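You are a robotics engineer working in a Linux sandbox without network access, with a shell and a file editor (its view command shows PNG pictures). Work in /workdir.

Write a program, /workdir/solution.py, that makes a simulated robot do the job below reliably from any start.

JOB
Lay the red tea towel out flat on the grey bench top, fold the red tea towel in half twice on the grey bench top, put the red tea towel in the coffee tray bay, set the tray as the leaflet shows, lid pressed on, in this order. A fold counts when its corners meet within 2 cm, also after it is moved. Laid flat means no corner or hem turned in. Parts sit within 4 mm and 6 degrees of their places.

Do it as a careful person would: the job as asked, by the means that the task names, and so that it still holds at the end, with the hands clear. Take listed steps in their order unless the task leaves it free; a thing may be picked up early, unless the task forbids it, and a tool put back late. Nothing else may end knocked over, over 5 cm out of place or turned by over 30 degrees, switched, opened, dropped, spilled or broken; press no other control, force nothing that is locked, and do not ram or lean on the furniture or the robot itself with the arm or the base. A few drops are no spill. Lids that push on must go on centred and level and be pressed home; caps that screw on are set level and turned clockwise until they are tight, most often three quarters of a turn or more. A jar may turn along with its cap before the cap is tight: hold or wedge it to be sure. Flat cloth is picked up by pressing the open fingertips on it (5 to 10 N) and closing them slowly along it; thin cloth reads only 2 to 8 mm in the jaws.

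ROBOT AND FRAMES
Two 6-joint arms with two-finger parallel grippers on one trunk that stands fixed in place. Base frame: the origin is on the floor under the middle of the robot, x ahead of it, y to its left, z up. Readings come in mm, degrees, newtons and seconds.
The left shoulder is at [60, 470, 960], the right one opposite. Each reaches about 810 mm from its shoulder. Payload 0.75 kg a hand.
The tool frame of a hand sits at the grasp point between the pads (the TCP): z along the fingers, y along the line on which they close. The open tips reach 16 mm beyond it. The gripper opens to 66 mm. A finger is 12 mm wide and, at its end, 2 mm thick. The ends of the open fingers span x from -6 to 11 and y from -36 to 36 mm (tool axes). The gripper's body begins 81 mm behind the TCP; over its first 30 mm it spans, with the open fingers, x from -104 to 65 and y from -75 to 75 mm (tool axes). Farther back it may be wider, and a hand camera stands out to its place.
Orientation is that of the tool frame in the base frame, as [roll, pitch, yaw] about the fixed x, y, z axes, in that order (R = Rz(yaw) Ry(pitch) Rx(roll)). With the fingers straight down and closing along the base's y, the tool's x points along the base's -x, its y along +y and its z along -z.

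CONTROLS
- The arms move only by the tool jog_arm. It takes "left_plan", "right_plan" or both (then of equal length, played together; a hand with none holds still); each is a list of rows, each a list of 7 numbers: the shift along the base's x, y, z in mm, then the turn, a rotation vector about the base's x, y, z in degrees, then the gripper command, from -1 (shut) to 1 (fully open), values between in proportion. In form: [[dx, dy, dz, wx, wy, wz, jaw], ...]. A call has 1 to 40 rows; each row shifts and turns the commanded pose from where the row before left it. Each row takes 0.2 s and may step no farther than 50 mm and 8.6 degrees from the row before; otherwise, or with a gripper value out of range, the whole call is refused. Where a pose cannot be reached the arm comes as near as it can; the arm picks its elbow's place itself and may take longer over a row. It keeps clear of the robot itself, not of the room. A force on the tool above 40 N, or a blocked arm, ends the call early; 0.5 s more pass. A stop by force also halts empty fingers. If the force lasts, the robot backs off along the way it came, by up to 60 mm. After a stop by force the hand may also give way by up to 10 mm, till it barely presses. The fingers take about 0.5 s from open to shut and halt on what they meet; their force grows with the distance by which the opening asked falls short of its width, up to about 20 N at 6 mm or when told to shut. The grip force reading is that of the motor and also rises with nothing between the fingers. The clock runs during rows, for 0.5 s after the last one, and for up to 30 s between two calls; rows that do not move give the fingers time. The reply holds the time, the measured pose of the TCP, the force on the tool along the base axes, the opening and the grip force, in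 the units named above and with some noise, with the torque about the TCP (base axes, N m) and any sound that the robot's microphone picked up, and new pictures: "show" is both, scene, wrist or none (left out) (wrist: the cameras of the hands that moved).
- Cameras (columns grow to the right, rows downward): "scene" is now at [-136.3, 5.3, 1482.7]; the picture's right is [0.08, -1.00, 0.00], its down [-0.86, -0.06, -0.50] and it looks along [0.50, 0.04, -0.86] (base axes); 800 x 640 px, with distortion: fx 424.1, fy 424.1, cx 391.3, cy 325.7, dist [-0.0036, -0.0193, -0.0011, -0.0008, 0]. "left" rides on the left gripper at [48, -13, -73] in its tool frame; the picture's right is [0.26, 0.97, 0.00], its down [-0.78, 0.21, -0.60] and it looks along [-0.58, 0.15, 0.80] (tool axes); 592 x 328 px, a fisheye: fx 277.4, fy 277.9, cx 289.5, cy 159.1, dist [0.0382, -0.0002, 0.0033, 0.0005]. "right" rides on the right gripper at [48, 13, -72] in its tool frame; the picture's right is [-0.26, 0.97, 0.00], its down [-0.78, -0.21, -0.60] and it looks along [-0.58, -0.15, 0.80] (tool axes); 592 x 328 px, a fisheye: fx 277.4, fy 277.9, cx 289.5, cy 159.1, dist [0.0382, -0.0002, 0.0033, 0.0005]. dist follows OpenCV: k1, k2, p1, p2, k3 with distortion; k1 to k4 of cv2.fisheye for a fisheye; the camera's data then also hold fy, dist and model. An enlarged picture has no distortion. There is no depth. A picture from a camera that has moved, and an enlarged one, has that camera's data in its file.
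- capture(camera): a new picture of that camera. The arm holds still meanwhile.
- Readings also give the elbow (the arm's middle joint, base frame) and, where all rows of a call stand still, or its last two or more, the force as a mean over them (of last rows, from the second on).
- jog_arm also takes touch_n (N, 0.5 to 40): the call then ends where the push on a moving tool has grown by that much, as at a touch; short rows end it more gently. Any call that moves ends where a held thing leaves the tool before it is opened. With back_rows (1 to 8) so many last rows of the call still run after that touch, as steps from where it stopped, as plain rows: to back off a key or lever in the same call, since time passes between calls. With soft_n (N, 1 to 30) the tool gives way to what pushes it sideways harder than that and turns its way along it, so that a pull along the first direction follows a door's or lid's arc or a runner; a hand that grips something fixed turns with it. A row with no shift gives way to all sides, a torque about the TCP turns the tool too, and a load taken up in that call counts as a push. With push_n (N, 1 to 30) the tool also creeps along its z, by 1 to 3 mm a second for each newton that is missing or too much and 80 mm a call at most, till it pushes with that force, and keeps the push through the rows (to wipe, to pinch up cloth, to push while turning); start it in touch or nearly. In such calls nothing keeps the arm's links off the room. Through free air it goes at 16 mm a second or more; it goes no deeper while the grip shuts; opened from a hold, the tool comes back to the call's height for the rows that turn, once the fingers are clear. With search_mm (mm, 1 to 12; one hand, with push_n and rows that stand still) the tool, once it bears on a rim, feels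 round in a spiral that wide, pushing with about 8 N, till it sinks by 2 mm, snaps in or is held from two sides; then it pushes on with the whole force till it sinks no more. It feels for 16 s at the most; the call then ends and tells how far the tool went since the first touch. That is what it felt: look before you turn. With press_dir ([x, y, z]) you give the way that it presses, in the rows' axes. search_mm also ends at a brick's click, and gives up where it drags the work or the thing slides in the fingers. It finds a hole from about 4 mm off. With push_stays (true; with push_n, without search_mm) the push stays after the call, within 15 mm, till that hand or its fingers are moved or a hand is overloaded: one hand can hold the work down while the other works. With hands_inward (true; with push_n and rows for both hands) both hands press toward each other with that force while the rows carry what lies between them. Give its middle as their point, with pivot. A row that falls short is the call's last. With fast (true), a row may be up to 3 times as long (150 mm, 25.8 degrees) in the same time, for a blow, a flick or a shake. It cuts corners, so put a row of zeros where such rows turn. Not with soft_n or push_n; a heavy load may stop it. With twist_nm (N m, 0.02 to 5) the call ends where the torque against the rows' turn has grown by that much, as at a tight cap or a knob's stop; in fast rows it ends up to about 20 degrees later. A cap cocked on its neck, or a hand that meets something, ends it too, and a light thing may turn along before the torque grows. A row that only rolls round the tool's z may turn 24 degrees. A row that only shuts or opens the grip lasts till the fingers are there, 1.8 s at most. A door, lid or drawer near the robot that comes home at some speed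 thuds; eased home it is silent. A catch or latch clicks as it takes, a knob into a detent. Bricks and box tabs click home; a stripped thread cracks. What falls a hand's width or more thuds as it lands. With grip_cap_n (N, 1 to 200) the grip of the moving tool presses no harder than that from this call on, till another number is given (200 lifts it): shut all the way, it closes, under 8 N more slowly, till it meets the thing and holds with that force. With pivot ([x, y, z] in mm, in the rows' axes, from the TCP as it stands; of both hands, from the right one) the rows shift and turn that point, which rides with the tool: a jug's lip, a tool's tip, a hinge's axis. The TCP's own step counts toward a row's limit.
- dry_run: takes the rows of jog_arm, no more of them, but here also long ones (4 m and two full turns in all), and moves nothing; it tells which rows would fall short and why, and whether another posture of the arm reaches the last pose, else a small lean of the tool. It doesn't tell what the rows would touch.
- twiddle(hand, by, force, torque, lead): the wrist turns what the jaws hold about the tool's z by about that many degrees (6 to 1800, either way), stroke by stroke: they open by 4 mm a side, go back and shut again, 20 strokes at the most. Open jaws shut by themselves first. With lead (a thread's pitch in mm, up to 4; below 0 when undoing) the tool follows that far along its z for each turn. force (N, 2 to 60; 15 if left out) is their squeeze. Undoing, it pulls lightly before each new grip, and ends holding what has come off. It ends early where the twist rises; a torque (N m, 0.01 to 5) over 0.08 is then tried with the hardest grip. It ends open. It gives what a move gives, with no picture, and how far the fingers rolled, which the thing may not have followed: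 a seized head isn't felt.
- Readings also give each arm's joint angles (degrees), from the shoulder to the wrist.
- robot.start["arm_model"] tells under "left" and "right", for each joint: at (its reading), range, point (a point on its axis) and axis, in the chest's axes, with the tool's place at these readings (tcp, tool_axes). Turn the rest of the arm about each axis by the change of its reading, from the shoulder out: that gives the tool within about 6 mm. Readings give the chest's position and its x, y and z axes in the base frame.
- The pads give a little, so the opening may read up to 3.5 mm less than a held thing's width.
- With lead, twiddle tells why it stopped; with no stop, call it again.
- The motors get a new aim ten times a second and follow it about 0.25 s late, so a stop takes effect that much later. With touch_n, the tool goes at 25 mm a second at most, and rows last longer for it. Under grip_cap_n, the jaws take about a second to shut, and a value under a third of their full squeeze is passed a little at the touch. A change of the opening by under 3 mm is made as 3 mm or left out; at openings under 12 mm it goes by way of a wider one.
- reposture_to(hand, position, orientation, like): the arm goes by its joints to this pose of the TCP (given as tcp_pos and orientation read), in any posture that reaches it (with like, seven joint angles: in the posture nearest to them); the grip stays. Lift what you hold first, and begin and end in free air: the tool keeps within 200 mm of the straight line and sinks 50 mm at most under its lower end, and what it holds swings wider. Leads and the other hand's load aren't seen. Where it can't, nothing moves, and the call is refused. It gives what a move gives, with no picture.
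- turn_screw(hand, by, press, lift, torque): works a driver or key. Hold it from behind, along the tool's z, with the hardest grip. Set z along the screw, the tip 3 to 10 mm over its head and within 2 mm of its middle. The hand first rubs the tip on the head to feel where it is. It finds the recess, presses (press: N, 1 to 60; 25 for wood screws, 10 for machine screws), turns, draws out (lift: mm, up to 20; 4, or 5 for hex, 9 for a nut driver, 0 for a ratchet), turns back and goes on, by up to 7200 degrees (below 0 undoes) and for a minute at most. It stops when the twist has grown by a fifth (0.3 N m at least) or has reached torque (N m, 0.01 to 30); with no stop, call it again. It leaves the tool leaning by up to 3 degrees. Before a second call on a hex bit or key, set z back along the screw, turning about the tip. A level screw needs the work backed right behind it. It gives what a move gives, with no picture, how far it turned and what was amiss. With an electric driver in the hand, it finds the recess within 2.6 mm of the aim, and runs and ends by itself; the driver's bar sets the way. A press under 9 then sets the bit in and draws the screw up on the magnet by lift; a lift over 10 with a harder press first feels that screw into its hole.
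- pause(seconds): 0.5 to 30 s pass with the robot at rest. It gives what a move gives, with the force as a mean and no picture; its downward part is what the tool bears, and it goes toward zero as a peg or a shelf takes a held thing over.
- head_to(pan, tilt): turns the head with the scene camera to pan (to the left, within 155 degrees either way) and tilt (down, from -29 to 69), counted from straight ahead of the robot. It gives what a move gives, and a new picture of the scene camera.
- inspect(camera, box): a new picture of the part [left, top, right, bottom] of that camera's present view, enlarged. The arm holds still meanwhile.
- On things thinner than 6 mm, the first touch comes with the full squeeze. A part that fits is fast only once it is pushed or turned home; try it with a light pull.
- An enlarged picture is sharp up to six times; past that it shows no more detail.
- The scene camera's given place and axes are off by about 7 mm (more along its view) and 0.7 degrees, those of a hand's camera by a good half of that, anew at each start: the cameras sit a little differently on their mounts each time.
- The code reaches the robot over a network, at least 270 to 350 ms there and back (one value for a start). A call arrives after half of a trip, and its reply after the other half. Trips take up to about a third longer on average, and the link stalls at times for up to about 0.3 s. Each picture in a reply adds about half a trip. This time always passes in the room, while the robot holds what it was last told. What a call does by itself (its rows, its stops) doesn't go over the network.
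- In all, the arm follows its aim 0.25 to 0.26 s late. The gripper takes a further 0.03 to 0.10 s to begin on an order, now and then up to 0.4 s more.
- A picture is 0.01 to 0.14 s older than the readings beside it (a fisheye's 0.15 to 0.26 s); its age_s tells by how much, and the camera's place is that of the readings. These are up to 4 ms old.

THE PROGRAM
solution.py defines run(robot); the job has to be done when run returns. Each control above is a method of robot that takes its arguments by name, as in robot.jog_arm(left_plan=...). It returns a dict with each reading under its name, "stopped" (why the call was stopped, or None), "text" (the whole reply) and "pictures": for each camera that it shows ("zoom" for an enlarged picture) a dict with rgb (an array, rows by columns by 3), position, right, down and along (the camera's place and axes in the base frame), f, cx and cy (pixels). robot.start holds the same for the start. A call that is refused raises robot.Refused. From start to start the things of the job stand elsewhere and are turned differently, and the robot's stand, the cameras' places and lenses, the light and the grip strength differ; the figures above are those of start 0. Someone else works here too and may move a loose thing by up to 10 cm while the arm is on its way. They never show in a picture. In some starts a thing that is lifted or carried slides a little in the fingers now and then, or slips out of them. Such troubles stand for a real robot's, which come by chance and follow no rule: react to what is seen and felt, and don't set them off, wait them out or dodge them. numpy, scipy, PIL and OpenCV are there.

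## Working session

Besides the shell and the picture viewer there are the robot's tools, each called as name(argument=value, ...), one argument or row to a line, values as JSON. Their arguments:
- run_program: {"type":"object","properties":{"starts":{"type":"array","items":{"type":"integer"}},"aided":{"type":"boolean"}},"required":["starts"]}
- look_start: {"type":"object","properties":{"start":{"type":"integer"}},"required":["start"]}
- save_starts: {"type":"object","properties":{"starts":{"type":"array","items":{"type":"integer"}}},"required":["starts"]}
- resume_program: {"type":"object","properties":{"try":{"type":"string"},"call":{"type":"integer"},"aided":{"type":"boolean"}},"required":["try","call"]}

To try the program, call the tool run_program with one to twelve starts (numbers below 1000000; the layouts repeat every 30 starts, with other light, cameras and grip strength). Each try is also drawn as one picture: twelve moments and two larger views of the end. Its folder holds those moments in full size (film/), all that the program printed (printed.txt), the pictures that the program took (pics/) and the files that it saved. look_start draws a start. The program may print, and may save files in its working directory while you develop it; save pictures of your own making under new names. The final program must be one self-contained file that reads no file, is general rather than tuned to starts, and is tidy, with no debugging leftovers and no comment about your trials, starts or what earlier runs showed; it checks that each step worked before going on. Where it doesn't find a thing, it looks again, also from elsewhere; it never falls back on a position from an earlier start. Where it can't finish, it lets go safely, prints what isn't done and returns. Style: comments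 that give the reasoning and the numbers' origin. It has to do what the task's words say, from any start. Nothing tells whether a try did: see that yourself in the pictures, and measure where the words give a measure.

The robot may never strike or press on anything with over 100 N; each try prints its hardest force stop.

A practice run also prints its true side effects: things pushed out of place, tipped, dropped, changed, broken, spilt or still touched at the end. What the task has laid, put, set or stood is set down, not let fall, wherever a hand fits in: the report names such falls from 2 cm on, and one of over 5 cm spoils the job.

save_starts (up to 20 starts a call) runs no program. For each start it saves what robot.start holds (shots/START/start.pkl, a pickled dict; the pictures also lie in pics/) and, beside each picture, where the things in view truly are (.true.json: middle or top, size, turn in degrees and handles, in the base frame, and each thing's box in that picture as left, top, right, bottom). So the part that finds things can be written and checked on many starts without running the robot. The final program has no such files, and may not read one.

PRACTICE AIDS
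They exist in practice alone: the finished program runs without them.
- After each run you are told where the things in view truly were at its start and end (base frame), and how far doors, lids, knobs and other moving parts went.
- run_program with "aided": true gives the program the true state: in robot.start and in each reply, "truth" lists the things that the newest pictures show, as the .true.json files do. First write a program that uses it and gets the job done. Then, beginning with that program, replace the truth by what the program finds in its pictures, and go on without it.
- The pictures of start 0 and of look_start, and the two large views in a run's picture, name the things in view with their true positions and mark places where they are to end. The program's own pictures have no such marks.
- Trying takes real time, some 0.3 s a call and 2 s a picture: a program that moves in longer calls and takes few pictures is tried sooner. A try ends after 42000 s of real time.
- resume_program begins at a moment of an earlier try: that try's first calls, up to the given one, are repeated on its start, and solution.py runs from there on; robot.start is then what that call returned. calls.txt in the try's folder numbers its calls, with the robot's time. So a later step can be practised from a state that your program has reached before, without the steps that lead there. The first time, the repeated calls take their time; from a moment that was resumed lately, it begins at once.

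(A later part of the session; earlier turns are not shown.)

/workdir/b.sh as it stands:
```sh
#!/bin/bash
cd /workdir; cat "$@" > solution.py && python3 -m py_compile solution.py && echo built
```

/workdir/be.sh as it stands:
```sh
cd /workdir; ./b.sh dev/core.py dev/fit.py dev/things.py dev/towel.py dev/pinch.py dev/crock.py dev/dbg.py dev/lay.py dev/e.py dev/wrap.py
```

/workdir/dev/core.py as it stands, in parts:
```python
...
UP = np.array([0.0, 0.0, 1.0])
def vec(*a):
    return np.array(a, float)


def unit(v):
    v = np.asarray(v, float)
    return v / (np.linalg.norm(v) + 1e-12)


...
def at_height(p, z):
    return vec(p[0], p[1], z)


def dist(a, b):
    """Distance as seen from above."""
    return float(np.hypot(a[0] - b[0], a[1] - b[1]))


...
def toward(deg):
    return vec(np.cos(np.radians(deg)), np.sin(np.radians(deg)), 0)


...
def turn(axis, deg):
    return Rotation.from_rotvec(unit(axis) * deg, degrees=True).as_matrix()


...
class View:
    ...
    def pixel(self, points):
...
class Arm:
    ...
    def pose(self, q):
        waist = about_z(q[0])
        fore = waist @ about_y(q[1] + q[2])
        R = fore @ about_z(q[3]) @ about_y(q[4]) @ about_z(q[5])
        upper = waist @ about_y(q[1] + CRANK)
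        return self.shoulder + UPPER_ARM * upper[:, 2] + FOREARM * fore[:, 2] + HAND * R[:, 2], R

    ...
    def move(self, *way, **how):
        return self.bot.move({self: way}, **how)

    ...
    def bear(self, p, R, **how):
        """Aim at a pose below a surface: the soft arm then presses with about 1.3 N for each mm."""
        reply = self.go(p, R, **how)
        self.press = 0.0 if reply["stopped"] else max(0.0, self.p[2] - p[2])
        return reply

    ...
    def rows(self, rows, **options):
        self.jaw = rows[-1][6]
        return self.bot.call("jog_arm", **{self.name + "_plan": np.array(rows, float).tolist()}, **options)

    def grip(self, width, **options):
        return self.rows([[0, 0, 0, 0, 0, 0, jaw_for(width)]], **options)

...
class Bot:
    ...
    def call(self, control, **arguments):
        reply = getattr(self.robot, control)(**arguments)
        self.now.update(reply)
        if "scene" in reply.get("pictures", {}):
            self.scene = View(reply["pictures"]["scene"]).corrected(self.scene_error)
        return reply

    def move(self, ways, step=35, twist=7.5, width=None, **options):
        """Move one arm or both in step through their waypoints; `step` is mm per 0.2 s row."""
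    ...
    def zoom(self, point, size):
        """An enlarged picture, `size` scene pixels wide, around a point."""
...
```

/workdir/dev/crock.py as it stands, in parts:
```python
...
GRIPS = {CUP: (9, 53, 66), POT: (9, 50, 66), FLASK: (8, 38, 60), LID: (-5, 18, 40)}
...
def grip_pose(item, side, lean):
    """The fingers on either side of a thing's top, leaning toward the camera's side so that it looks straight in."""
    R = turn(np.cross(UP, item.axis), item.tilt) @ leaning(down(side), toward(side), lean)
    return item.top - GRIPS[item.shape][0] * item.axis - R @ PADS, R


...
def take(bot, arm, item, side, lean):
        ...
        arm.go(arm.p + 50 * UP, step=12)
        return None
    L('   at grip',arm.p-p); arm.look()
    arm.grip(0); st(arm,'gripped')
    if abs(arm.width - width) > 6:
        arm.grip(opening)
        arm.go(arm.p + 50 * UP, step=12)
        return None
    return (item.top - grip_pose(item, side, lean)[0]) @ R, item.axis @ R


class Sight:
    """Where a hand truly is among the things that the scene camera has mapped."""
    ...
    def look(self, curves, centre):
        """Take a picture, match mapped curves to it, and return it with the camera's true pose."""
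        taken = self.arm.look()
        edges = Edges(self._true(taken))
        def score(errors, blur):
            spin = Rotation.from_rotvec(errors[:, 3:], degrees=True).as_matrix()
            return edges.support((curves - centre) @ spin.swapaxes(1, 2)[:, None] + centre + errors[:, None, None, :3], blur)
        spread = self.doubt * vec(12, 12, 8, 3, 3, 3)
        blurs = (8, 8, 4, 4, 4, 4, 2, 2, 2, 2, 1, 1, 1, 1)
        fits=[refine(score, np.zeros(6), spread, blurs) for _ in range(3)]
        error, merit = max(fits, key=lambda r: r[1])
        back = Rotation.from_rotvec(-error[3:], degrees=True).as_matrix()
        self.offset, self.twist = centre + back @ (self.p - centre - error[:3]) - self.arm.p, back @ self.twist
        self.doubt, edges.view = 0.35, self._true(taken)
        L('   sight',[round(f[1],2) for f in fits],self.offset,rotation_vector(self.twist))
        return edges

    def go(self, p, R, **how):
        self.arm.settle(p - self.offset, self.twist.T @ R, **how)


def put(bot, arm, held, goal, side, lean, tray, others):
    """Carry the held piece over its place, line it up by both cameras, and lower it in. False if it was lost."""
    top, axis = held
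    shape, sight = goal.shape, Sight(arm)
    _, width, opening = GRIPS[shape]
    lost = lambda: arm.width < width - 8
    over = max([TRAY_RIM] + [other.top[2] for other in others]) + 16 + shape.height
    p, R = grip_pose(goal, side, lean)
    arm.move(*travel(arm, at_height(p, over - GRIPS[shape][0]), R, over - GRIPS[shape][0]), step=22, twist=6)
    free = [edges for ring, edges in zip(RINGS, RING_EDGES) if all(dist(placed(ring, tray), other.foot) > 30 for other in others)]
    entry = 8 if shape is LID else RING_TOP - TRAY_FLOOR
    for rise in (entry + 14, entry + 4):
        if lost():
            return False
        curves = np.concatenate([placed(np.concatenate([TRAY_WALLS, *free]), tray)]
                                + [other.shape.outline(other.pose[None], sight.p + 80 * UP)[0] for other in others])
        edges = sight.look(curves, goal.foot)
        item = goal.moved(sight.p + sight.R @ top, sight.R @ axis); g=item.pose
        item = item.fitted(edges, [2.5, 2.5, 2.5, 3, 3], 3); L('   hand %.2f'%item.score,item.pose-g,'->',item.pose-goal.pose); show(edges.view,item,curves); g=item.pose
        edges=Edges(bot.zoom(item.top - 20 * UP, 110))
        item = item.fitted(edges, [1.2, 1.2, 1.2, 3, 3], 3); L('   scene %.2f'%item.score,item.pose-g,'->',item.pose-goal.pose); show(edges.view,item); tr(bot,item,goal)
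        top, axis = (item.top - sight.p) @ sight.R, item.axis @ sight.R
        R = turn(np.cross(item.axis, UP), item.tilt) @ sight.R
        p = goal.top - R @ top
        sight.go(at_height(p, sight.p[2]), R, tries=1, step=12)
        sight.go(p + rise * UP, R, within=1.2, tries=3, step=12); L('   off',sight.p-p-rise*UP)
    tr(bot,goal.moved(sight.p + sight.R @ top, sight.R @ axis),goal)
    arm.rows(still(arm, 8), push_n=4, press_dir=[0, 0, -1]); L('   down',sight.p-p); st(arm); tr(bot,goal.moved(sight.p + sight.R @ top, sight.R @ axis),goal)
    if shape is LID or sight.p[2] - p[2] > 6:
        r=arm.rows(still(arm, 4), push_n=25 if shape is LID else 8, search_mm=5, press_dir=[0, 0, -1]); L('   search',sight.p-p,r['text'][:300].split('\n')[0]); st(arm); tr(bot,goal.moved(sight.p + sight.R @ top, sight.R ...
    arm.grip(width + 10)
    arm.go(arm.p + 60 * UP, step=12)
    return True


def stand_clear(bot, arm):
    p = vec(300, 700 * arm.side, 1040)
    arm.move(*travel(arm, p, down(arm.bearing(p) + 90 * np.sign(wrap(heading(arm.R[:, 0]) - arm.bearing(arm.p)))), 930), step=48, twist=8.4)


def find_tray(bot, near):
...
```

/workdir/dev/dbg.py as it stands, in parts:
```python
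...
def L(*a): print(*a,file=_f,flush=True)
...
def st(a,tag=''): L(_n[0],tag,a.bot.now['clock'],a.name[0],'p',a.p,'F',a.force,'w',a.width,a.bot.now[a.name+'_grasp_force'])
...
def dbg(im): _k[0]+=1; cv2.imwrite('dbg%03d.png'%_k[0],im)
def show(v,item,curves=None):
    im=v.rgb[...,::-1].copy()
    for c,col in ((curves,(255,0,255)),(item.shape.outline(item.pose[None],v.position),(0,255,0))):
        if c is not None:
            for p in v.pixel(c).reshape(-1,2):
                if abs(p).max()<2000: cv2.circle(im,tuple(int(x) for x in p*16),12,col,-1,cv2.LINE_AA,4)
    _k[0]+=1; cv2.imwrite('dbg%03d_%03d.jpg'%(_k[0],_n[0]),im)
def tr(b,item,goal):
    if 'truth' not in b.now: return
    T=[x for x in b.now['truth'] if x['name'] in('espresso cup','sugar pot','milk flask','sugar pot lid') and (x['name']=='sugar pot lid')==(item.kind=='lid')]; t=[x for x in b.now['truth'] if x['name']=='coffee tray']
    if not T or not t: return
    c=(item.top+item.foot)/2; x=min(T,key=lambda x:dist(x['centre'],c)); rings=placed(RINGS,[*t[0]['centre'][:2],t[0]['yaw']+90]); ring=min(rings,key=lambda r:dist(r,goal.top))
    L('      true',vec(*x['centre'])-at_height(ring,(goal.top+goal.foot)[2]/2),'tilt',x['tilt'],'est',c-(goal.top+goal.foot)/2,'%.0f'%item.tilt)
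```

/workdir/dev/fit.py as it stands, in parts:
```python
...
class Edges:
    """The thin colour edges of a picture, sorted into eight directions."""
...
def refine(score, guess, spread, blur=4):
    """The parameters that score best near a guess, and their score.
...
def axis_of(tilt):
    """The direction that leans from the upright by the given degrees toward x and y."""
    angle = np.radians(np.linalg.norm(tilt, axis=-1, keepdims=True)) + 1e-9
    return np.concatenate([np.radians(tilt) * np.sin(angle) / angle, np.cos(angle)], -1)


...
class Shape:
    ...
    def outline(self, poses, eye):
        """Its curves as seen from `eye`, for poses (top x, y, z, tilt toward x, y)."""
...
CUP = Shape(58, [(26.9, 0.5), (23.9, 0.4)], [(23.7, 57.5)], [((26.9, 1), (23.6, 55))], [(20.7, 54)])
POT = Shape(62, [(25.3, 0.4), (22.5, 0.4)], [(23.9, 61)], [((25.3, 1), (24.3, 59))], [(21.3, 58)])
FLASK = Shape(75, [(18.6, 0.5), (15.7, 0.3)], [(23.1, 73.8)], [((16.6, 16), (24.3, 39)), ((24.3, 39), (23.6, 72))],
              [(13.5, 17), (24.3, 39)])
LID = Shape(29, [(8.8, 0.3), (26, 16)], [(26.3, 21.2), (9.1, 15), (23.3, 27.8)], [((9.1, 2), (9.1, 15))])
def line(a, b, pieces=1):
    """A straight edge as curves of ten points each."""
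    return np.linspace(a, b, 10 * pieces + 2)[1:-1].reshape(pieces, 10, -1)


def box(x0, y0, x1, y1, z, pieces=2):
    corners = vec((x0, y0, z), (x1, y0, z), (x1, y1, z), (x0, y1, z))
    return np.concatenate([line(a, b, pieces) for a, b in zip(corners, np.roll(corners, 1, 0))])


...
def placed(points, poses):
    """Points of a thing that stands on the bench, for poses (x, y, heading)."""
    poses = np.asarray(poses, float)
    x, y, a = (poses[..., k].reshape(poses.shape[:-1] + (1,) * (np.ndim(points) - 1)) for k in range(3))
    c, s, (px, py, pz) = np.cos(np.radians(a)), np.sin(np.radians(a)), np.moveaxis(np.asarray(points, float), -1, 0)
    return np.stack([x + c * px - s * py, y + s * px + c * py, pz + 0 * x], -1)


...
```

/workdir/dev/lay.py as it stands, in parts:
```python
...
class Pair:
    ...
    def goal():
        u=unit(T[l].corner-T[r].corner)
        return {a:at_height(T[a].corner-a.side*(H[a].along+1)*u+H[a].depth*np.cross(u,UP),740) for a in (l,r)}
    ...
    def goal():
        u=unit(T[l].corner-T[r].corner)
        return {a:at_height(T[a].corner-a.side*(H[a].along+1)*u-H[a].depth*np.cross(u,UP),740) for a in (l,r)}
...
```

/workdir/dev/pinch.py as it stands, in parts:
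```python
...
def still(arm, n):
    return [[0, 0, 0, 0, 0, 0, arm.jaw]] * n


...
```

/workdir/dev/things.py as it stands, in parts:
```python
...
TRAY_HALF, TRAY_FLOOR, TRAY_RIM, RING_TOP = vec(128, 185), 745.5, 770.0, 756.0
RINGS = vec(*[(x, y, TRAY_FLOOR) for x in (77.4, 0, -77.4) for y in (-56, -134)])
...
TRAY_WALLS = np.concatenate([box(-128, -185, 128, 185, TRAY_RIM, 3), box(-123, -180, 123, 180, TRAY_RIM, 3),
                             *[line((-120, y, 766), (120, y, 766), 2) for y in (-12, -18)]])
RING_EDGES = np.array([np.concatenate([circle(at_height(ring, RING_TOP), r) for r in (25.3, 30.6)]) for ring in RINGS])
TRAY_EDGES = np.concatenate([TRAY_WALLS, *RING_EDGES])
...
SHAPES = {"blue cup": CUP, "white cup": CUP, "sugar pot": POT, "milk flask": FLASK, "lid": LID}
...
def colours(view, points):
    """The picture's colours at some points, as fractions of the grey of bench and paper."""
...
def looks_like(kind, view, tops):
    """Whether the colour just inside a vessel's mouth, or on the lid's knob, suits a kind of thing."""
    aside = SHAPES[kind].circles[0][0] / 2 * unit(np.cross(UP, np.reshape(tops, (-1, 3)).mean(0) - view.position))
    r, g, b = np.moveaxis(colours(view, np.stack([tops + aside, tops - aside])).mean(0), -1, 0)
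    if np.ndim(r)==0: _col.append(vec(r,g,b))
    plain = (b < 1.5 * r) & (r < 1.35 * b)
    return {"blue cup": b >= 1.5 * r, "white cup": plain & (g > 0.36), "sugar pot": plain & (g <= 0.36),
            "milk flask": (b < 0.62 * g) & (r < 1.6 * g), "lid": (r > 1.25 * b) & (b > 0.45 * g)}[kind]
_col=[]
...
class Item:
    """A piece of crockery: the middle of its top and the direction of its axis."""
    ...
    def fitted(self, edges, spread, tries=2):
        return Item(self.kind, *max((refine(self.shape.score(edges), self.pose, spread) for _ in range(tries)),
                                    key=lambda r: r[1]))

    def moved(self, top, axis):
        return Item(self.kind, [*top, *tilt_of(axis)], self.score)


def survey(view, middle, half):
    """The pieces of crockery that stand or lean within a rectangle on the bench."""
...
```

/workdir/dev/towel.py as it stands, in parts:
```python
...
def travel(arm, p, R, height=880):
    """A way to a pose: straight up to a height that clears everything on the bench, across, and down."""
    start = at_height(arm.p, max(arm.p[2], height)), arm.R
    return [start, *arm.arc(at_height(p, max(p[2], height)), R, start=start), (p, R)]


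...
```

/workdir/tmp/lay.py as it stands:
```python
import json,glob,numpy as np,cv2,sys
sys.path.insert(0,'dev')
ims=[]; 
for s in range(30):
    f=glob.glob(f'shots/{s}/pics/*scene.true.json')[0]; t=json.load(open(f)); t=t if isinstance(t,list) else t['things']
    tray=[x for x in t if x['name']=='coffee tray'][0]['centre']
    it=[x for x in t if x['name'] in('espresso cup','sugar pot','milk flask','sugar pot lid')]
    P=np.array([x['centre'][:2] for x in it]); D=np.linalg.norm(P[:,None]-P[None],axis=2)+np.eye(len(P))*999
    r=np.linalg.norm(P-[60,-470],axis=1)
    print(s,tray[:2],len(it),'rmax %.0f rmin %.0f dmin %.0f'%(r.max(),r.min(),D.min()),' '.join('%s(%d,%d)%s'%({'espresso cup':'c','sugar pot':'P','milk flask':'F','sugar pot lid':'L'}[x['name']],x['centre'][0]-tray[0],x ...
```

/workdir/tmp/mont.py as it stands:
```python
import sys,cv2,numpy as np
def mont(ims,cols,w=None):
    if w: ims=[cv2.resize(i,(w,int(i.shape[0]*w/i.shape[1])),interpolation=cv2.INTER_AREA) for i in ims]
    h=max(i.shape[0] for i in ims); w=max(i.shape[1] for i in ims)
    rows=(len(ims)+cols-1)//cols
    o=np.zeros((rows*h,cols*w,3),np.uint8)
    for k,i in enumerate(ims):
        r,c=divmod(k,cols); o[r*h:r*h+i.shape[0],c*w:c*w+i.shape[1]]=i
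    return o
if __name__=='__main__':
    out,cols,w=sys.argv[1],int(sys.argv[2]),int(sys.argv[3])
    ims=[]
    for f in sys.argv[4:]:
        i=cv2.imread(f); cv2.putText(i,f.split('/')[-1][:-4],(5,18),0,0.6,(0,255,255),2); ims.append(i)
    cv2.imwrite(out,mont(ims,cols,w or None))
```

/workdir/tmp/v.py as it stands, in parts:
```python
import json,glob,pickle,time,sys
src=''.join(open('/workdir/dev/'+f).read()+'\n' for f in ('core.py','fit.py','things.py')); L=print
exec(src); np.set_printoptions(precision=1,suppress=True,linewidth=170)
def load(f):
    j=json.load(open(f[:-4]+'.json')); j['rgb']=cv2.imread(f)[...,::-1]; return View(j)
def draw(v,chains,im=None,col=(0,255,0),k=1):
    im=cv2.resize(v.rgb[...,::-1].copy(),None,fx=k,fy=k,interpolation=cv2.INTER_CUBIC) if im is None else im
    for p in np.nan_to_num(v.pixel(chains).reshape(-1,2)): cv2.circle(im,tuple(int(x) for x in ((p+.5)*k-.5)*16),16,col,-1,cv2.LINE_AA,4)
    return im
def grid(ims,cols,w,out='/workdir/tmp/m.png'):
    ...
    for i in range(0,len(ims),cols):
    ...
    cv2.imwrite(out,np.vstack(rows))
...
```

```bash
cd /workdir && python3 - <<'EOF'
import re
s=open('dev/crock.py').read()
a=s.index("        spread = self.doubt * vec(12, 12, 8, 3, 3, 3)")
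b=s.index("        back = Rotation.from_rotvec(-error[3:]")
s=s[:a]+'''        best = refine(score, np.zeros(6), self.doubt * vec(12, 12, 8, 3, 3, 3), 8 if self.doubt == 1 else 4)
        for _ in range(5):
            best = max(best, refine(score, best[0], vec(2, 2, 5, 2, 2, 0.7), 2), key=lambda r: r[1])
        error, merit = best
'''+s[b:]
s=s.replace("L('   sight',[round(f[1],2) for f in fits],","L('   sight %.2f'%merit,")
a=s.index("def put(")
b=s.index("def stand_clear")
s=s[:a]+'''def put(bot, arm, held, goal, side, lean, tray, others):
    """Carry the held piece over its place, line it up by the hand's camera, and lower it in. False if it was lost."""
    shape, sight = goal.shape, Sight(arm)
    depth, width, opening = GRIPS[shape]
    over = max([TRAY_RIM] + [other.top[2] for other in others]) + 16 + shape.height - depth
    p, R = grip_pose(goal, side, lean)
    arm.move(*travel(arm, at_height(p, over), R, over), step=22, twist=6)
    inside = [other for other in others if min(dist(ring, other.foot) for ring in placed(RINGS, tray)) < 10]
    free = [edges for ring, edges in zip(RINGS, RING_EDGES) if all(dist(placed(ring, tray), other.foot) > 30 for other in inside)]
    curves = np.concatenate([placed(np.concatenate([TRAY_WALLS, TRAY_FOOT, *free]), tray)]
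                            + [other.shape.outline(other.pose[None], sight.p + 80 * UP)[0] for other in inside])
    entry = 8 if shape is LID else RING_TOP - TRAY_FLOOR

    def line_up(rise, shift=0):
        edges = sight.look(curves, goal.foot)
        item = goal.moved(sight.p + sight.R @ held[0], sight.R @ held[1]); g=item.pose
        item = item.fitted(edges, [2.5, 2.5, 2.5, 3, 3], 3); L('   hand %.2f'%item.score,item.pose-g); show(edges.view,item,curves)
        e2=Edges(bot.zoom(item.top - 20 * UP, 110)); tr(bot,item,goal)
        i2 = item.fitted(e2, [1.2, 1.2, 1.2, 3, 3], 3); L('   scene %.2f'%i2.score); tr(bot,i2,goal)
        held[:] = (item.top - sight.p) @ sight.R, item.axis @ sight.R
        R = turn(np.cross(item.axis, UP), item.tilt) @ sight.R
        p = goal.top - R @ held[0] + shift
        sight.go(at_height(p, max(sight.p[2], p[2] + rise)), R, tries=1, step=12)
        sight.go(p + rise * UP, R, within=1.0, tries=3, step=12); L('   off',sight.p-p-rise*UP)
        return p, R

    line_up(entry + 16)
    for attempt in range(6):
        if arm.width < width - 8:
            return False
        p, R = line_up(entry + 5, 2.2 * (attempt > 1) * toward(90 * attempt))
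        sight.go(p + 2 * UP, R, tries=1, step=4); L(_n[0],'  down',sight.p-p,arm.force); bot.call('capture',camera='scene'); tr(bot,goal.moved(sight.p + sight.R @ held[0], sight.R @ held[1]),goal)
        if shape is LID or sight.p[2] - p[2] < 6:
            break
        sight.go(at_height(sight.p, p[2] + entry + 10), R, tries=1, step=8)
    if shape is LID:
        r=arm.rows(still(arm, 4), push_n=25, search_mm=4, press_dir=[0, 0, -1]); L('   search',sight.p-p,r['text'][:300].split('\\n')[0]); st(arm)
    else:
        arm.bear(arm.p - (sight.p[2] - p[2] + 3) * UP, None or arm.R, step=4); L('   floor',sight.p-p,arm.force)
    arm.grip(width + 10)
    arm.go(arm.p + 60 * UP, step=12)
    return True


'''+s[b:]
s=s.replace("None or arm.R","arm.R")
s=s.replace("return (item.top - grip_pose(item, side, lean)[0]) @ R, item.axis @ R","return [(item.top - grip_pose(item, side, lean)[0]) @ R, item.axis @ R]")
open('dev/crock.py','w').write(s)
s=open('dev/things.py').read()
s=s.replace("RING_EDGES = np","TRAY_FOOT = np.concatenate([box(-123, -180, 123, 180, TRAY_FLOOR, 3),\n                            *[line((-120, y, TRAY_FLOOR), (120, y, TRAY_FLOOR), 2) for y in (-12, -18)]])\nRING_EDGES = np",1)
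s=s.replace("aside = SHAPES[kind].circles[0][0] / 2 * unit(","aside = {CUP: 18, POT: 18, FLASK: 9, LID: 4}[SHAPES[kind]] * unit(")
s=s.replace("plain & (g > 0.36)","plain & (g > 0.42)").replace("plain & (g <= 0.36)","plain & (g <= 0.42)")
open('dev/things.py','w').write(s)
s=open('dev/dbg.py').read()
s=s.replace("""    L('      true',vec(*x['centre'])-at_height(ring,(goal.top+goal.foot)[2]/2),'tilt',x['tilt'],'est',c-(goal.top+goal.foot)/2,'%.0f'%item.tilt)""",
"""    tt=vec(*x['centre'])-at_height(ring,(goal.top+goal.foot)[2]/2); L('      true',tt,'tilt',x['tilt'],'%.0f'%item.tilt,'ERR',c-(goal.top+goal.foot)/2-tt)""")
open('dev/dbg.py','w').write(s)
EOF
ls tmp/*.py; cat tmp/t6.py 2>/dev/null | head -30; ls runs/067_start0/pics
```

```text
tmp/a.py
tmp/db.py
tmp/lay.py
tmp/mont.py
tmp/off.py
tmp/red.py
tmp/t.py
tmp/t1.py
tmp/t2.py
tmp/t3.py
tmp/t4.py
tmp/t5.py
tmp/t6.py
tmp/t7.py
tmp/tipcal.py
tmp/tipcal2.py
tmp/tipcal3.py
tmp/tipcal4.py
tmp/v.py
exec(open('/workdir/tmp/v.py').read())
Z=sorted(glob.glob('/workdir/runs/069_start8/pics/*zoom.png')); v=load(Z[-1]).corrected(vec(0,0,13,0,0,0)); E=Edges(v)
for k,p in (('milk flask',[645,-305,818,17,0]),('sugar pot',[537,-117,808,-13,-6]),('white cup',[537,-117,804,-13,-6])):
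    i=Item(k,p).fitted(E,[6,6,3,4,4],4); print(k,i.pose,'%.2f'%i.score,looks_like(k,v,i.top),_col[-1]*10)
H=sorted(glob.glob('/workdir/runs/069_start8/pics/*right.png')); tray=vec(465.1,-54.2,-0.3); curves=placed(TRAY_EDGES,tray); centre=placed(RINGS[0],tray)
for f in H[-2:]:
    v=load(f); v.position=v.position+[20,-4,0]; v.axes=about_z(4.5)@v.axes; E=Edges(v)
    def score(e,blur):
        spin=Rotation.from_rotvec(e[:,3:],degrees=True).as_matrix(); return E.support((curves-centre)@spin.swapaxes(1,2)[:,None]+centre+e[:,None,None,:3],blur)
    for k in (.4,.4,1,1,1):
        t=time.time(); e,m=refine(score,np.zeros(6),k*vec(12,12,8,3,3,3),8); print(e,'%.3f'%m,'%.1f'%(time.time()-t))
def g(v,i):
    a=unit(np.cross(UP,i.top-v.position)); return np.array([colours(v,np.array([i.top+s*k*a for s in(-1,1)]))[:,1].mean() for k in (0,12,18)])*100
print(g(v:=load(Z[-1]).corrected(vec(0,0,13,0,0,0)),Item('sugar pot',[534.7,-117.8,809.1,0,0])))
for s in (0,8,15,20,22):
    d=f'/workdir/runs/067_start{s}'; T=pickle.load(open(d+'/truth.pkl','rb')); c=vec(*[x for x in T if x['name']=='coffee tray'][0]['centre']); v=load(sorted(glob.glob(d+'/pics/*zoom.png'))[0]); t=time.time()
    print(' | '.join('%s %.2f t%d %s'%(i.kind[:2],i.score,i.tilt,g(v,i).astype(int) if i.kind[0] in 'ws' else '') for i in survey(v,c[:2]+[20,-300],(260,180))),'%.1f'%(time.time()-t))
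000_left.json
000_left.png
000_right.json
000_right.png
000_scene.json
000_scene.png
002_scene.json
002_scene.png
003_zoom.json
003_zoom.png
004_zoom.json
004_zoom.png
005_zoom.json
005_zoom.png
006_zoom.json
006_zoom.png
007_zoom.json
007_zoom.png
008_zoom.json
008_zoom.png
009_zoom.json
009_zoom.png
010_zoom.json
010_zoom.png
014_right.json
014_right.png
017_right.json
017_right.png
020_right.json
020_right.png
023_right.json
023_right.png
026_right.json
026_right.png
029_right.json
029_right.png
032_right.json
032_right.png
035_right.json
035_right.png
038_right.json
038_right.png
039_zoom.json
039_zoom.png
042_right.json
042_right.png
043_zoom.json
043_zoom.png
```

```bash
cd /workdir && cat > tmp/t8.py <<'EOF'
exec(open('/workdir/tmp/v.py').read())
ims=[]
for s in (0,8,15,20,22):
    d=f'/workdir/runs/067_start{s}'; T=pickle.load(open(d+'/truth.pkl','rb')); c=vec(*[x for x in T if x['name']=='coffee tray'][0]['centre']); v=load(sorted(glob.glob(d+'/pics/*zoom.png'))[0]); t=time.time()
    its=survey(v,c[:2]+[20,-300],(260,180))
    print(' | '.join('%s %.2f t%d %s'%(i.kind[:2],i.score,i.tilt,i.col*10) for i in its),'%.1f'%(time.time()-t))
    if s==0:
        f=[x for x in T if x['name']=='milk flask'][0]; print(f)
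        i=max((Item('milk flask',[*(vec(*f['centre'])+37*axis_of(18*toward(a)[:2])),*18*toward(a)[:2]]).fitted(Edges(v),[8,8,3,6,6],2) for a in range(0,360,90)),key=lambda i:i.score); print(i.pose,i.score,looks_like('milk flask',v,i.top),_col[-1]*10)
        im=draw(v,i.shape.outline(i.pose[None],v.position)); u,w=v.pixel(i.top).astype(int); cv2.imwrite('/workdir/tmp/m.png',cv2.resize(np.hstack([v.rgb[w-60:w+100,u-80:u+80,::-1],im[w-60:w+100,u-80:u+80]]),None,fx=2.5,fy=2.5))
EOF
python3 tmp/t8.py
```

```text
wh 0.72 t0 [6.7 6.5 6.3] | wh 0.65 t18 [6.4 6.2 6. ] | bl 0.65 t0 [0.8 1.7 3.4] | su 0.59 t1 [2.2 2.4 2.6] | bl 0.53 t0 [0.8 1.7 3.5] | li 0.53 t2 [10.7  8.7  6.6] 2.5
{'name': 'milk flask', 'centre': [617.0, -209.0, 782.0], 'size': [49.0, 48.0, 75.0], 'yaw': -23.0, 'tilt': 16, 'foot_top_z': [737.0, 827.0]}
[ 626.5 -204.3  814.7   16.3   -0.1] 0.4834645092487335 False [9.1 7.8 5.2]
wh 0.73 t1 [6.4 6.1 5.8] | bl 0.66 t1 [0.8 1.6 3.2] | wh 0.65 t1 [6.7 6.4 6. ] | su 0.61 t2 [1.9 2.  2.2] | bl 0.60 t2 [0.8 1.6 3.1] | li 0.49 t15 [10.9  8.8  6.3] | mi 0.47 t20 [8.2 6.7 3.2] 2.5
wh 0.76 t1 [6.8 6.5 6.3] | wh 0.69 t15 [7.5 7.2 6.9] | su 0.64 t0 [1.9 1.9 2. ] | bl 0.61 t0 [1.  1.9 3.8] | bl 0.59 t1 [0.9 1.8 3.6] | li 0.48 t19 [10.6  8.3  5.8] | mi 0.47 t1 [6.1 4.6 0.9] 2.5
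wh 0.74 t0 [6.2 6.  5.7] | bl 0.61 t0 [0.8 1.6 3.1] | su 0.60 t2 [1.7 1.7 1.9] | wh 0.60 t15 [7.3 7.  6.7] | bl 0.57 t1 [0.8 1.6 3.2] | li 0.49 t18 [10.6  8.4  5.9] | mi 0.43 t2 [5.5 4.2 0.9] 2.6
wh 0.72 t1 [6.  5.8 5.6] | bl 0.60 t0 [0.7 1.5 3. ] | su 0.59 t3 [1.6 1.7 1.9] | wh 0.58 t2 [5.9 5.7 5.5] | li 0.57 t14 [10.7  8.8  6.5] | bl 0.53 t17 [1.  1.9 3.7] | mi 0.46 t4 [4.9 3.7 0.8] 2.5
```

View /workdir/tmp/m.png

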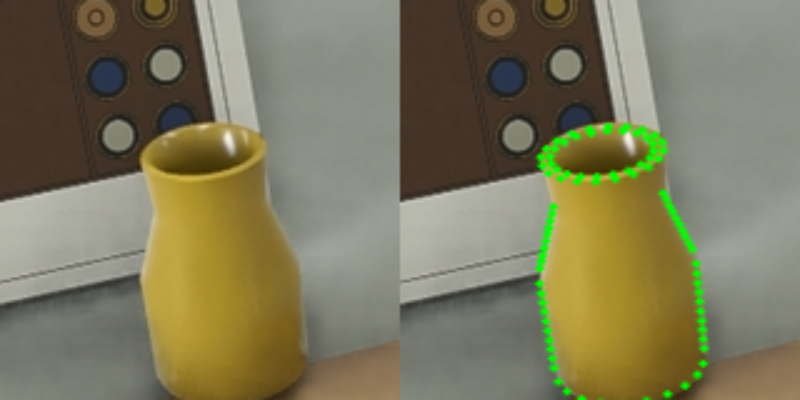

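```bash
cd /workdir && python3 - <<'EOF'
s=open('dev/things.py').read()
s=s.replace("""    r, g, b = np.moveaxis(colours(view, np.stack([tops + aside, tops - aside])).mean(0), -1, 0)""","""    spots = tops - 40 * UP * (kind == "milk flask")
    r, g, b = np.moveaxis(colours(view, np.stack([spots + aside, spots - aside])).mean(0), -1, 0)""")
s=s.replace("(b < 0.62 * g) & (r < 1.6 * g)","(b < 0.55 * g) & (r < 1.6 * g)")
open('dev/things.py','w').write(s)
EOF
python3 tmp/t8.py | cut -c1-260; ./be.sh
```

```text
wh 0.72 t0 [6.7 6.5 6.3] | wh 0.65 t18 [6.4 6.2 6. ] | bl 0.65 t0 [0.8 1.7 3.4] | su 0.59 t1 [2.2 2.4 2.6] | bl 0.53 t0 [0.8 1.7 3.5] | li 0.53 t2 [10.7  8.7  6.6] | mi 0.49 t46 [4.2 2.6 1. ] 2.7
{'name': 'milk flask', 'centre': [617.0, -209.0, 782.0], 'size': [49.0, 48.0, 75.0], 'yaw': -23.0, 'tilt': 16, 'foot_top_z': [737.0, 827.0]}
[ 626.5 -204.3  814.7   16.3   -0.1] 0.4834645092487335 True [11.2  9.2  3.7]
wh 0.73 t1 [6.4 6.1 5.8] | bl 0.66 t1 [0.8 1.6 3.2] | wh 0.65 t1 [6.7 6.4 6. ] | su 0.61 t2 [1.9 2.  2.2] | bl 0.60 t2 [0.8 1.6 3.1] | li 0.49 t15 [10.9  8.8  6.3] | mi 0.48 t27 [6.4 4.5 2. ] 2.6
wh 0.76 t1 [6.8 6.5 6.3] | wh 0.69 t15 [7.5 7.2 6.9] | su 0.64 t0 [1.9 1.9 2. ] | bl 0.61 t0 [1.  1.9 3.8] | bl 0.59 t1 [0.9 1.8 3.6] | mi 0.50 t31 [6.5 4.3 1.5] | li 0.48 t19 [10.6  8.3  5.8] 2.6
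wh 0.74 t0 [6.2 6.  5.7] | bl 0.61 t0 [0.8 1.6 3.1] | su 0.60 t2 [1.7 1.7 1.9] | wh 0.60 t15 [7.3 7.  6.7] | bl 0.57 t1 [0.8 1.6 3.2] | mi 0.52 t31 [6.7 4.7 1.8] | li 0.49 t18 [10.6  8.4  5.9] 2.6
wh 0.72 t1 [6.  5.8 5.6] | bl 0.60 t0 [0.7 1.5 3. ] | su 0.59 t3 [1.6 1.7 1.9] | wh 0.58 t2 [5.9 5.7 5.5] | li 0.57 t14 [10.7  8.8  6.5] | bl 0.53 t17 [1.  1.9 3.7] | mi 0.49 t26 [7.1 5.2 2.3] 2.6
built
```

run_program(
  starts=[8,20],
  aided=true,
)

```text
start 8: the program ran to its end; ended at 208 s after 95 calls; force stops 0; side effects: none; picture: runs/070_start8/film.png
truly, at the start (base frame, mm): red tea towel middle [406.0, 372.0, 760.0], its own corners [[417.0, 431.0, 741.0], [490.0, 313.0, 759.0], [400.0, 327.0, 794.0], [354.0, 485.0, 741.0]], 26% lying open; grey bench top top [625.0, 60.0, 740.0], turned -90.0 degrees; coffee tray bay top [445.0, 33.0, 745.0], turned -90.0 degrees; espresso cup middle [315.0, -298.0, 777.0], turned -90.0 degrees; espresso cup middle [402.0, -279.0, 777.0], turned -177.0 degrees; espresso cup middle [311.0, -395.0, 777.0], turned -123.0 degrees; espresso cup middle [399.0, -382.0, 777.0], turned -90.0 degrees; sugar pot middle [483.0, -298.0, 779.0], turned -90.0 degrees; milk flask middle [616.0, -301.0, 782.0], turned -84.0 degrees; sugar pot lid middle [546.0, -425.0, 760.0], turned -144.0 degrees; coffee tray middle [445.0, -50.0, 755.0], turned -90.0 degrees; crockery board middle [435.0, -340.0, 744.0], turned -90.0 degrees
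truly, at the end (base frame, mm): red tea towel middle [406.0, 372.0, 760.0], its own corners [[417.0, 431.0, 741.0], [490.0, 313.0, 759.0], [400.0, 327.0, 794.0], [354.0, 485.0, 741.0]], 26% lying open; grey bench top top [625.0, 60.0, 740.0], turned -90.0 degrees; coffee tray bay top [445.0, 34.0, 745.0], turned -90.0 degrees; espresso cup middle [315.0, -298.0, 777.0], turned -90.0 degrees; espresso cup middle [402.0, -279.0, 777.0], turned -177.0 degrees; espresso cup middle [311.0, -395.0, 777.0], turned -123.0 degrees; espresso cup middle [399.0, -382.0, 777.0], turned -90.0 degrees; sugar pot middle [522.0, -106.0, 777.0], turned -75.0 degrees; milk flask middle [616.0, -301.0, 782.0], turned -84.0 degrees; sugar pot lid middle [525.0, -106.0, 820.0], turned -112.0 degrees

start 20: the program ran to its end; ended at 506 s after 270 calls; force stops 0; side effects: none; picture: runs/070_start20/film.png
truly, at the start (base frame, mm): red tea towel middle [497.0, 391.0, 761.0], its own corners [[488.0, 453.0, 741.0], [603.0, 355.0, 771.0], [508.0, 350.0, 763.0], [431.0, 467.0, 741.0]], 28% lying open; grey bench top top [675.0, 60.0, 740.0], turned -90.0 degrees; coffee tray bay top [495.0, 33.0, 745.0], turned -90.0 degrees; espresso cup middle [375.0, -308.0, 777.0], turned -87.0 degrees; espresso cup middle [459.0, -304.0, 777.0], turned -87.0 degrees; espresso cup middle [379.0, -392.0, 777.0], turned -87.0 degrees; espresso cup middle [626.0, -428.0, 774.0], turned 18.0 degrees; sugar pot middle [543.0, -300.0, 779.0], turned -87.0 degrees; milk flask middle [624.0, -296.0, 786.0], turned -87.0 degrees; sugar pot lid middle [538.0, -426.0, 760.0], turned 88.0 degrees; coffee tray middle [495.0, -50.0, 755.0], turned -90.0 degrees; crockery board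 middle [497.0, -344.0, 744.0], turned -87.0 degrees
truly, at the end (base frame, mm): red tea towel middle [497.0, 391.0, 761.0], its own corners [[488.0, 453.0, 741.0], [603.0, 355.0, 771.0], [508.0, 350.0, 763.0], [431.0, 467.0, 741.0]], 28% lying open; grey bench top top [675.0, 60.0, 740.0], turned -90.0 degrees; coffee tray bay top [495.0, 34.0, 745.0], turned -90.0 degrees; espresso cup middle [495.0, -184.0, 775.0], turned -79.0 degrees; espresso cup middle [496.0, -107.0, 775.0], turned -68.0 degrees; espresso cup middle [419.0, -183.0, 775.0], turned -101.0 degrees; espresso cup middle [419.0, -107.0, 775.0], turned 78.0 degrees; sugar pot middle [572.0, -105.0, 777.0], turned -74.0 degrees; milk flask middle [571.0, -183.0, 784.0], turned -78.0 degrees; sugar pot lid middle [572.0, -105.0, 816.0], turned 115.0 degrees
```

```bash
cd /workdir && cut -c1-150 runs/070_start8/log.txt | grep -v "first\|second\|at grip"; echo; cut -c1-150 runs/070_start20/log.txt | grep -v "first\|second\|at grip\|gripped\|   off\|sight\|scene 0" | awk '/true/{printf "%s", $0; n++; if(n%2==0)print ""; next}{print}' | sed 's/  */ /g'
```

```text
tray [464.3 -52.6   0.1] 0.5991098284721375 leaflet [ 691.1 -139.3   -1.1] 0.43372926115989685
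scene [465.2 -54.3  -0.3  13. ] 0.73
   plan cost [1.7 1.7 0.8 0.9 0.3 0.9]
8 sugar pot ===== [465.2 -54.3  -0.3] white 0.76 t1 [6.2 5.9 5.6] | blue  0.67 t2 [0.8 1.6 3.1] | white 0.60 t1 [6.3 6.  5.6] | sugar 0.60 t1 [1.9 2. 
   item 0.60 [ 504.6 -304.6  807.3   -0.9    0.5]
   plan [17.6 20.  40.4 56.7]
19 gripped 37.0 r p [ 480.  -303.4  801.7] F [-0.2  0.6  1.7] w 49.2 31.8
   sight 0.33 [20.2 -4.6 -0.2] [-0.8 -0.7  4.3]
   hand 0.53 [ 1.9  3.3  1.   0.8 -1.3]
      true [22.6 -2.  93.5] tilt 1 1 ERR [ 0.  -0.   1.9]
   scene 0.28
      true [22.6 -2.  93.5] tilt 1 1 ERR [-0.3 -0.4  1.3]
   off [0.5 0.4 0.5]
   sight 0.28 [20.5 -5.  -1.1] [-0.7 -0.4  4.2]
   hand 0.54 [-0.1  0.4  0.2 -0.  -0. ]
      true [ 0.6  0.  24.5] tilt 0 0 ERR [0.1 0.3 1.8]
   scene 0.32
      true [ 0.6  0.  24.5] tilt 0 1 ERR [ 0.3 -0.2  0.7]
   off [0.6 0.9 1. ]
32   down [-0.9 -1.3  2.2] [0.5 0.2 3.2]
      true [-1.4 -1.   0.5] tilt 1 0 ERR [ 0.6 -0.3  1.7]
   floor [-0.3 -0.5  2. ] [-4.1 -3.2  8.1]
   RESULT 0.65 [-0.1 -1.6  0.5 -0.9  0.3]
40 lid ===== [465.  -54.3  -0.3] 7
   item 0.57 [ 562.3 -434.5  775.8   -1.   -17.6]
   plan [17.6 20.  24.  56.7]
51 gripped 93.2 r p [ 545.6 -435.   783.7] F [-4.7 -0.5  1.5] w 18.0 31.9
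   sight 0.26 [19.9 -4.6 -2.3] [-0.7 -0.4  4. ]
   hand 0.38 [ 1.5  0.2 -2.5  7.2  0.1]
      true [16.6 -2.  34.8] tilt 5 7 ERR [0.8 0.4 1. ]
   scene 0.27
      true [16.6 -2.  34.8] tilt 5 5 ERR [-0.5  0.4 -0. ]
   off [ 0.   0.7 -1. ]
   sight 0.20 [ 9.9 -5.8 -0.2] [-1.  -2.6  3.6]
   hand 0.40 [ 0.4  0.2  0.1  0.  -0.4]
      true [-0.4  1.  21.8] tilt 2 2 ERR [-8.3 -1.3  3.6]
   scene 0.18
      true [-0.4  1.  21.8] tilt 2 3 ERR [-6.3  0.4  6.4]
   off [-0.5 -0.3 -0.2]
63   down [ 3.2  2.5 12.3] [-0.9 -0.5  9.4]
      true [11.6  3.   8.8] tilt 2 1 ERR [-8.1 -0.1  3.6]
   search [ 0.5  0.3 10.4] clock: 132.1
65  132.1 r p [ 528.6 -107.4  845.3] F [2.7 4.1 8.9] w 18.0 31.8
   RESULT 0.38 [  4.4  -0.7   0.5 -15.7   0.4]
71 lid ===== [465.  -54.3  -0.3] 7
   item 0.32 [ 592.4 -117.5  773.4  -34.3    9.3]
   plan [  9.5  30.  133.5  56.7]
   RESULT 0.40 [  3.4   0.2   1.  -14.6   2.5]
79 lid ===== [465.  -54.3  -0.3] 7
   item 0.30 [ 595.3 -117.1  777.1   -1.     1.8]
   plan [17.1 25.  -6.6 16.7]
   RESULT 0.40 [  3.4   0.2   1.1 -14.5   2.5]
88 lid ===== [465.  -54.3  -0.3] 7
   item 0.30 [ 594.6 -116.7  778.2   -6.6    0.4]
   plan [17.4 20.  -6.5 16.7]
   RESULT 0.40 [  3.5   0.2   1.  -14.6   2.5]
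FAILED

tray [498.1 -46.1 0.4] 0.595233142375946 leaflet [ 722.8 -131.6 -0.9] 0.44332972168922424
scene [501.5 -45.3 -0.2 12.3] 0.75
 plan cost [1.8 1.5 0.3 0.7 0.6 0.4]
8 sugar pot ===== [501.5 -45.3 -0.2] white 0.73 t1 [5.9 5.7 5.4] | white 0.58 t16 [7.5 7.3 7. ] | sugar 0.57 t1 [1.8 1.8 1.9] | blue 0.55 t2 [0.8 1.
 item 0.63 [ 549.7 -296.8 807.8 -0.3 0.3]
 plan [17.6 20. 39.5 55.4]
 hand 0.45 [-0.6 0.5 -0.2 -1. 2.2]
 true [ 9.6 2. 91.5] tilt 1 0 ERR [0. 1.5 2.3] true [ 9.6 2. 91.5] tilt 1 5 ERR [ 0.4 -0.8 -0.4]
 hand 0.47 [-0.4 -0.3 0.1 0.1 -0.1]
 true [ 0.6 -2. 22.5] tilt 0 0 ERR [ 0.8 -0.5 0.7] true [ 0.6 -2. 22.5] tilt 0 2 ERR [ 0.9 -1.1 -0. ]
32 down [-1.6 -0.7 1.4] [-2.1 -0.6 1.5]
 true [-2.4 -1. 0.5] tilt 0 1 ERR [0.7 0.1 0.9] floor [-1.1 -0.2 1.1] [-5.6 -3. 5.8]
 RESULT 0.61 [-0.6 -1.2 -0. -0.8 -0.1]
40 lid ===== [501.6 -45.2 -0.2] 7
 item 0.52 [ 540.7 -425.2 774.9 0.2 -19.8]
 plan [17.6 20. 25.3 55.4]
 hand 0.30 [-1.3 -2.8 -0.9 4.2 3.3]
 true [-0.4 1. 34.8] tilt 7 6 ERR [ 0.7 -0.1 0.9]
 true [-0.4 1. 34.8] tilt 7 6 ERR [-0.9 -0.8 0.1] hand 0.32 [-0.4 0.1 -0.1 0.1 -0.5]
 true [-0.4 -1. 21.8] tilt 1 0 ERR [-0. -0.3 1.8]
 true [-0.4 -1. 21.8] tilt 1 1 ERR [-1.7 -0.6 1.1]64 down [-0.3 0.5 4.3] [-7.9 -4.2 4.3]
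 true [-0.4 0. 2.8] tilt 2 0 ERR [0.1 0.6 1.5]
 STOP 66 stopped in row 4 (right hand): it sank and bears again, or is held from two sides; the commanded pos
 search [5.8 5.6 2.4] clock: 124.1
66 124.1 r p [575.2 -95.7 833.3] F [ 1. -0.1 1.6] w 16.3 32.2
 RESULT 0.42 [-0.8 -0.1 0.9 -1.1 -0.2]
72 milk flask ===== [501.6 -45.2 -0.2] 7
 item 0.46 [ 375.5 -178.1 819.3 -32.3 -7.3]
 plan [17.6 20. 62.8 49.3]
 RESULT 0.13 [ 4.8 -0.7 0.5 5.9 0.6]
92 milk flask ===== [501.6 -45.2 -0.2] 7
 item 0.46 [ 641.7 -296.7 810.9 3.8 -1.4]
 plan [17.6 20. 36.6 49.3]
 hand 0.33 [-0.2 -1. -0.5 -4.2 -4.8]
 true [ 6.6 6. 93. ] tilt 8 8 ERR [ 1.6 -0.9 0.6] true [ 6.6 6. 93. ] tilt 8 7 ERR [ 0.8 -0.3 -0.8]
 hand 0.38 [-0.6 0.7 -0.2 0.4 -0.2]
 true [-2.4 3. 24. ] tilt 0 0 ERR [ 1.9 -0.9 1.9] true [-2.4 3. 24. ] tilt 0 4 ERR [-1.6 -0.6 1.6]
118 down [-1.5 1.1 3.3] [-3.2 -0.8 2.2]
 true [-2.4 0. 1. ] tilt 0 0 ERR [0.7 1.2 2.3] floor [-1.1 1.3 3. ] [-3.9 -2.5 6.5]
 RESULT 0.50 [-1.8 -0. 0.5 -0.6 0. ]
126 blue cup ===== [501.6 -45.2 -0.2] 7
 item 0.59 [ 469. -302.4 799.7 -0.8 0.3]
 plan [17.6 20. 42.3 59.9]
 hand 0.55 [-0.6 -0.8 1.8 -0.4 0.9]
 true [ 7. 1. 103.5] tilt 1 2 ERR [ 1.1 -0.7 0.6]
 true [ 7. 1. 103.5] tilt 1 1 ERR [ 0.6 -1. -0. ] hand 0.49 [ 0.2 -0. 0.1 -0.5 0.9]
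 true [ 0. -1. 25.5] tilt 1 1 ERR [0.4 0.2 1.3]
 true [ 0. -1. 25.5] tilt 1 1 ERR [0.4 0. 1. ]149 down [0.7 1.6 7.5] [ 0.6 -0.3 2. ]
 true [1. 1. 6.5] tilt 1 1 ERR [-0.1 0.7 1. ]
 hand 0.53 [ 1.5 0.6 1.7 -0.2 -1. ]
 true [ 3. 4. 17.5] tilt 1 1 ERR [-0.8 -0.7 -0.8] true [ 3. 4. 17.5] tilt 1 1 ERR [ 0.4 -0.8 0.6]
158 down [0.4 3.2 9.6] [-1.5 -2.2 6.5]
 true [-1. 1. 8.5] tilt 6 1 ERR [1.5 2.3 1.2] hand 0.56 [-0.9 -0.2 -1.3 2. 2.9]
 true [-2. 0. 11.5] tilt 4 4 ERR [-0.6 -0.3 0.1]
 true [-2. 0. 11.5] tilt 4 4 ERR [-0.5 -0.1 1.1]165 down [ 0.5 -0.5 5.8] [-1.9 -0.5 1.8]
 true [-1. -2. 4.5] tilt 1 1 ERR [-0.6 1.6 1.3]
 floor [0.8 0.4 1.6] [-4.4 -4.2 7.8]
 RESULT 0.64 [ 0.1 -1.7 1.3 -0.5 -0.4]
173 white cup ===== [501.6 -45.2 -0.2] 6
 item 0.70 [ 380.8 -304.4 804.2 -0.7 0.1]
 plan [17.6 20. 47.3 53.4]
 hand 0.53 [-1.3 -0.9 1.1 -0.2 0.5]
 true [ 6. 0. 102.5] tilt 2 2 ERR [ 0.7 -0.3 2.3] true [ 6. 0. 102.5] tilt 2 1 ERR [-0.7 -1. 1.3]
 hand 0.50 [ 0.3 -0. 0. 0.1 -0. ]
 true [ 1. -2. 22.5] tilt 1 1 ERR [0.5 0.3 2. ] true [ 1. -2. 22.5] tilt 1 1 ERR [-0.1 -0.1 1.1]
196 down [0.1 0.7 3.1] [1.4 0. 2.1]
 true [0. 0. 0.5] tilt 0 0 ERR [0.2 0.7 2.6] floor [0.8 0.9 2.3] [-4.8 -4.3 11.2]
 RESULT 0.72 [ 0.2 -0.8 0.7 -0.5 -0.3]
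204 white cup ===== [501.6 -45.2 -0.2] 7
 item 0.69 [ 630.1 -431.6 802.9 0.7 -15.8]
 plan [ 17.4 20. -36.1 25.4]
 hand 0.50 [ 1.3 -0.3 2.4 -2.7 1.5]
 true [ 5.4 0. 97.5] tilt 1 1 ERR [-0.6 1.8 1.5]
 true [ 5.4 0. 97.5] tilt 1 1 ERR [-0.8 -0.5 1.5] hand 0.49 [-0.4 -0.7 -0.3 -0.3 -0.7]
 true [ 3.4 -4. 24.5] tilt 1 2 ERR [-0.5 3.4 3.2]
 true [ 3.4 -4. 24.5] tilt 1 2 ERR [-1.1 -0. 2.5]233 down [-0.5 1.3 5.3] [ 0.8 -0.2 0.7]
 true [ 1.4 -1. 3.5] tilt 1 0 ERR [-1.7 2.3 1.9]
 floor [-0.5 1.7 2.5] [-3.9 -4.9 10.9]
 RESULT 0.67 [ 0.7 -1.3 1.3 -0.7 -0.3]
241 blue cup ===== [501.6 -45.1 -0.2] 6
 item 0.66 [ 385.4 -389.3 802.7 -0.5 0.5]
 plan [ 16.7 10. -6.1 -21.3]
 hand 0.50 [ 1. 0.6 -0.1 0.5 1.6]
 true [ 4.4 4. 96.5] tilt 3 3 ERR [-1.9 -0.5 2.4] true [ 4.4 4. 96.5] tilt 3 5 ERR [-2. -1.1 3.2]
 hand 0.50 [-0. -0.7 0.7 -0.6 0.1]
 true [ 1.4 -2. 22.5] tilt 1 1 ERR [-0.3 -0.5 1. ] true [ 1.4 -2. 22.5] tilt 1 1 ERR [-0.8 -1.1 1.1]
263 down [ 0.3 -0. 1.3] [0. 0.2 5.3]
 true [1.4 1. 0.5] tilt 1 0 ERR [-1.1 -1.1 0.8] floor [0. 0.4 0.8] [-1.3 -0.5 9.6]
 RESULT 0.57 [ 0.1 0.3 1.4 -0.6 0.3]
ALL DONE
```

```bash
cd /workdir && ls runs/070_start8/dbg* | sed 's/.*\///' | tr '\n' ' '; python3 tmp/mont.py tmp/m.png 2 592 $(ls runs/070_start8/dbg00[89]*.jpg runs/070_start20/dbg00[89]*.jpg); sed -n 66,68p runs/070_start20/calls.txt | cut -c1-200
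```

```text
dbg001_012.jpg dbg002_015.jpg dbg003_021.jpg dbg004_026.jpg dbg005_039.jpg dbg006_044.jpg dbg007_046.jpg dbg008_053.jpg dbg009_059.jpg dbg010_070.jpg dbg011_075.jpg dbg012_078.jpg dbg013_084.jpg dbg014_087.jpg dbg015_092.jpg dbg016_095.jpg 66 124.1 s jog_arm
67 125.3 s jog_arm
68 127.7 s jog_arm
```

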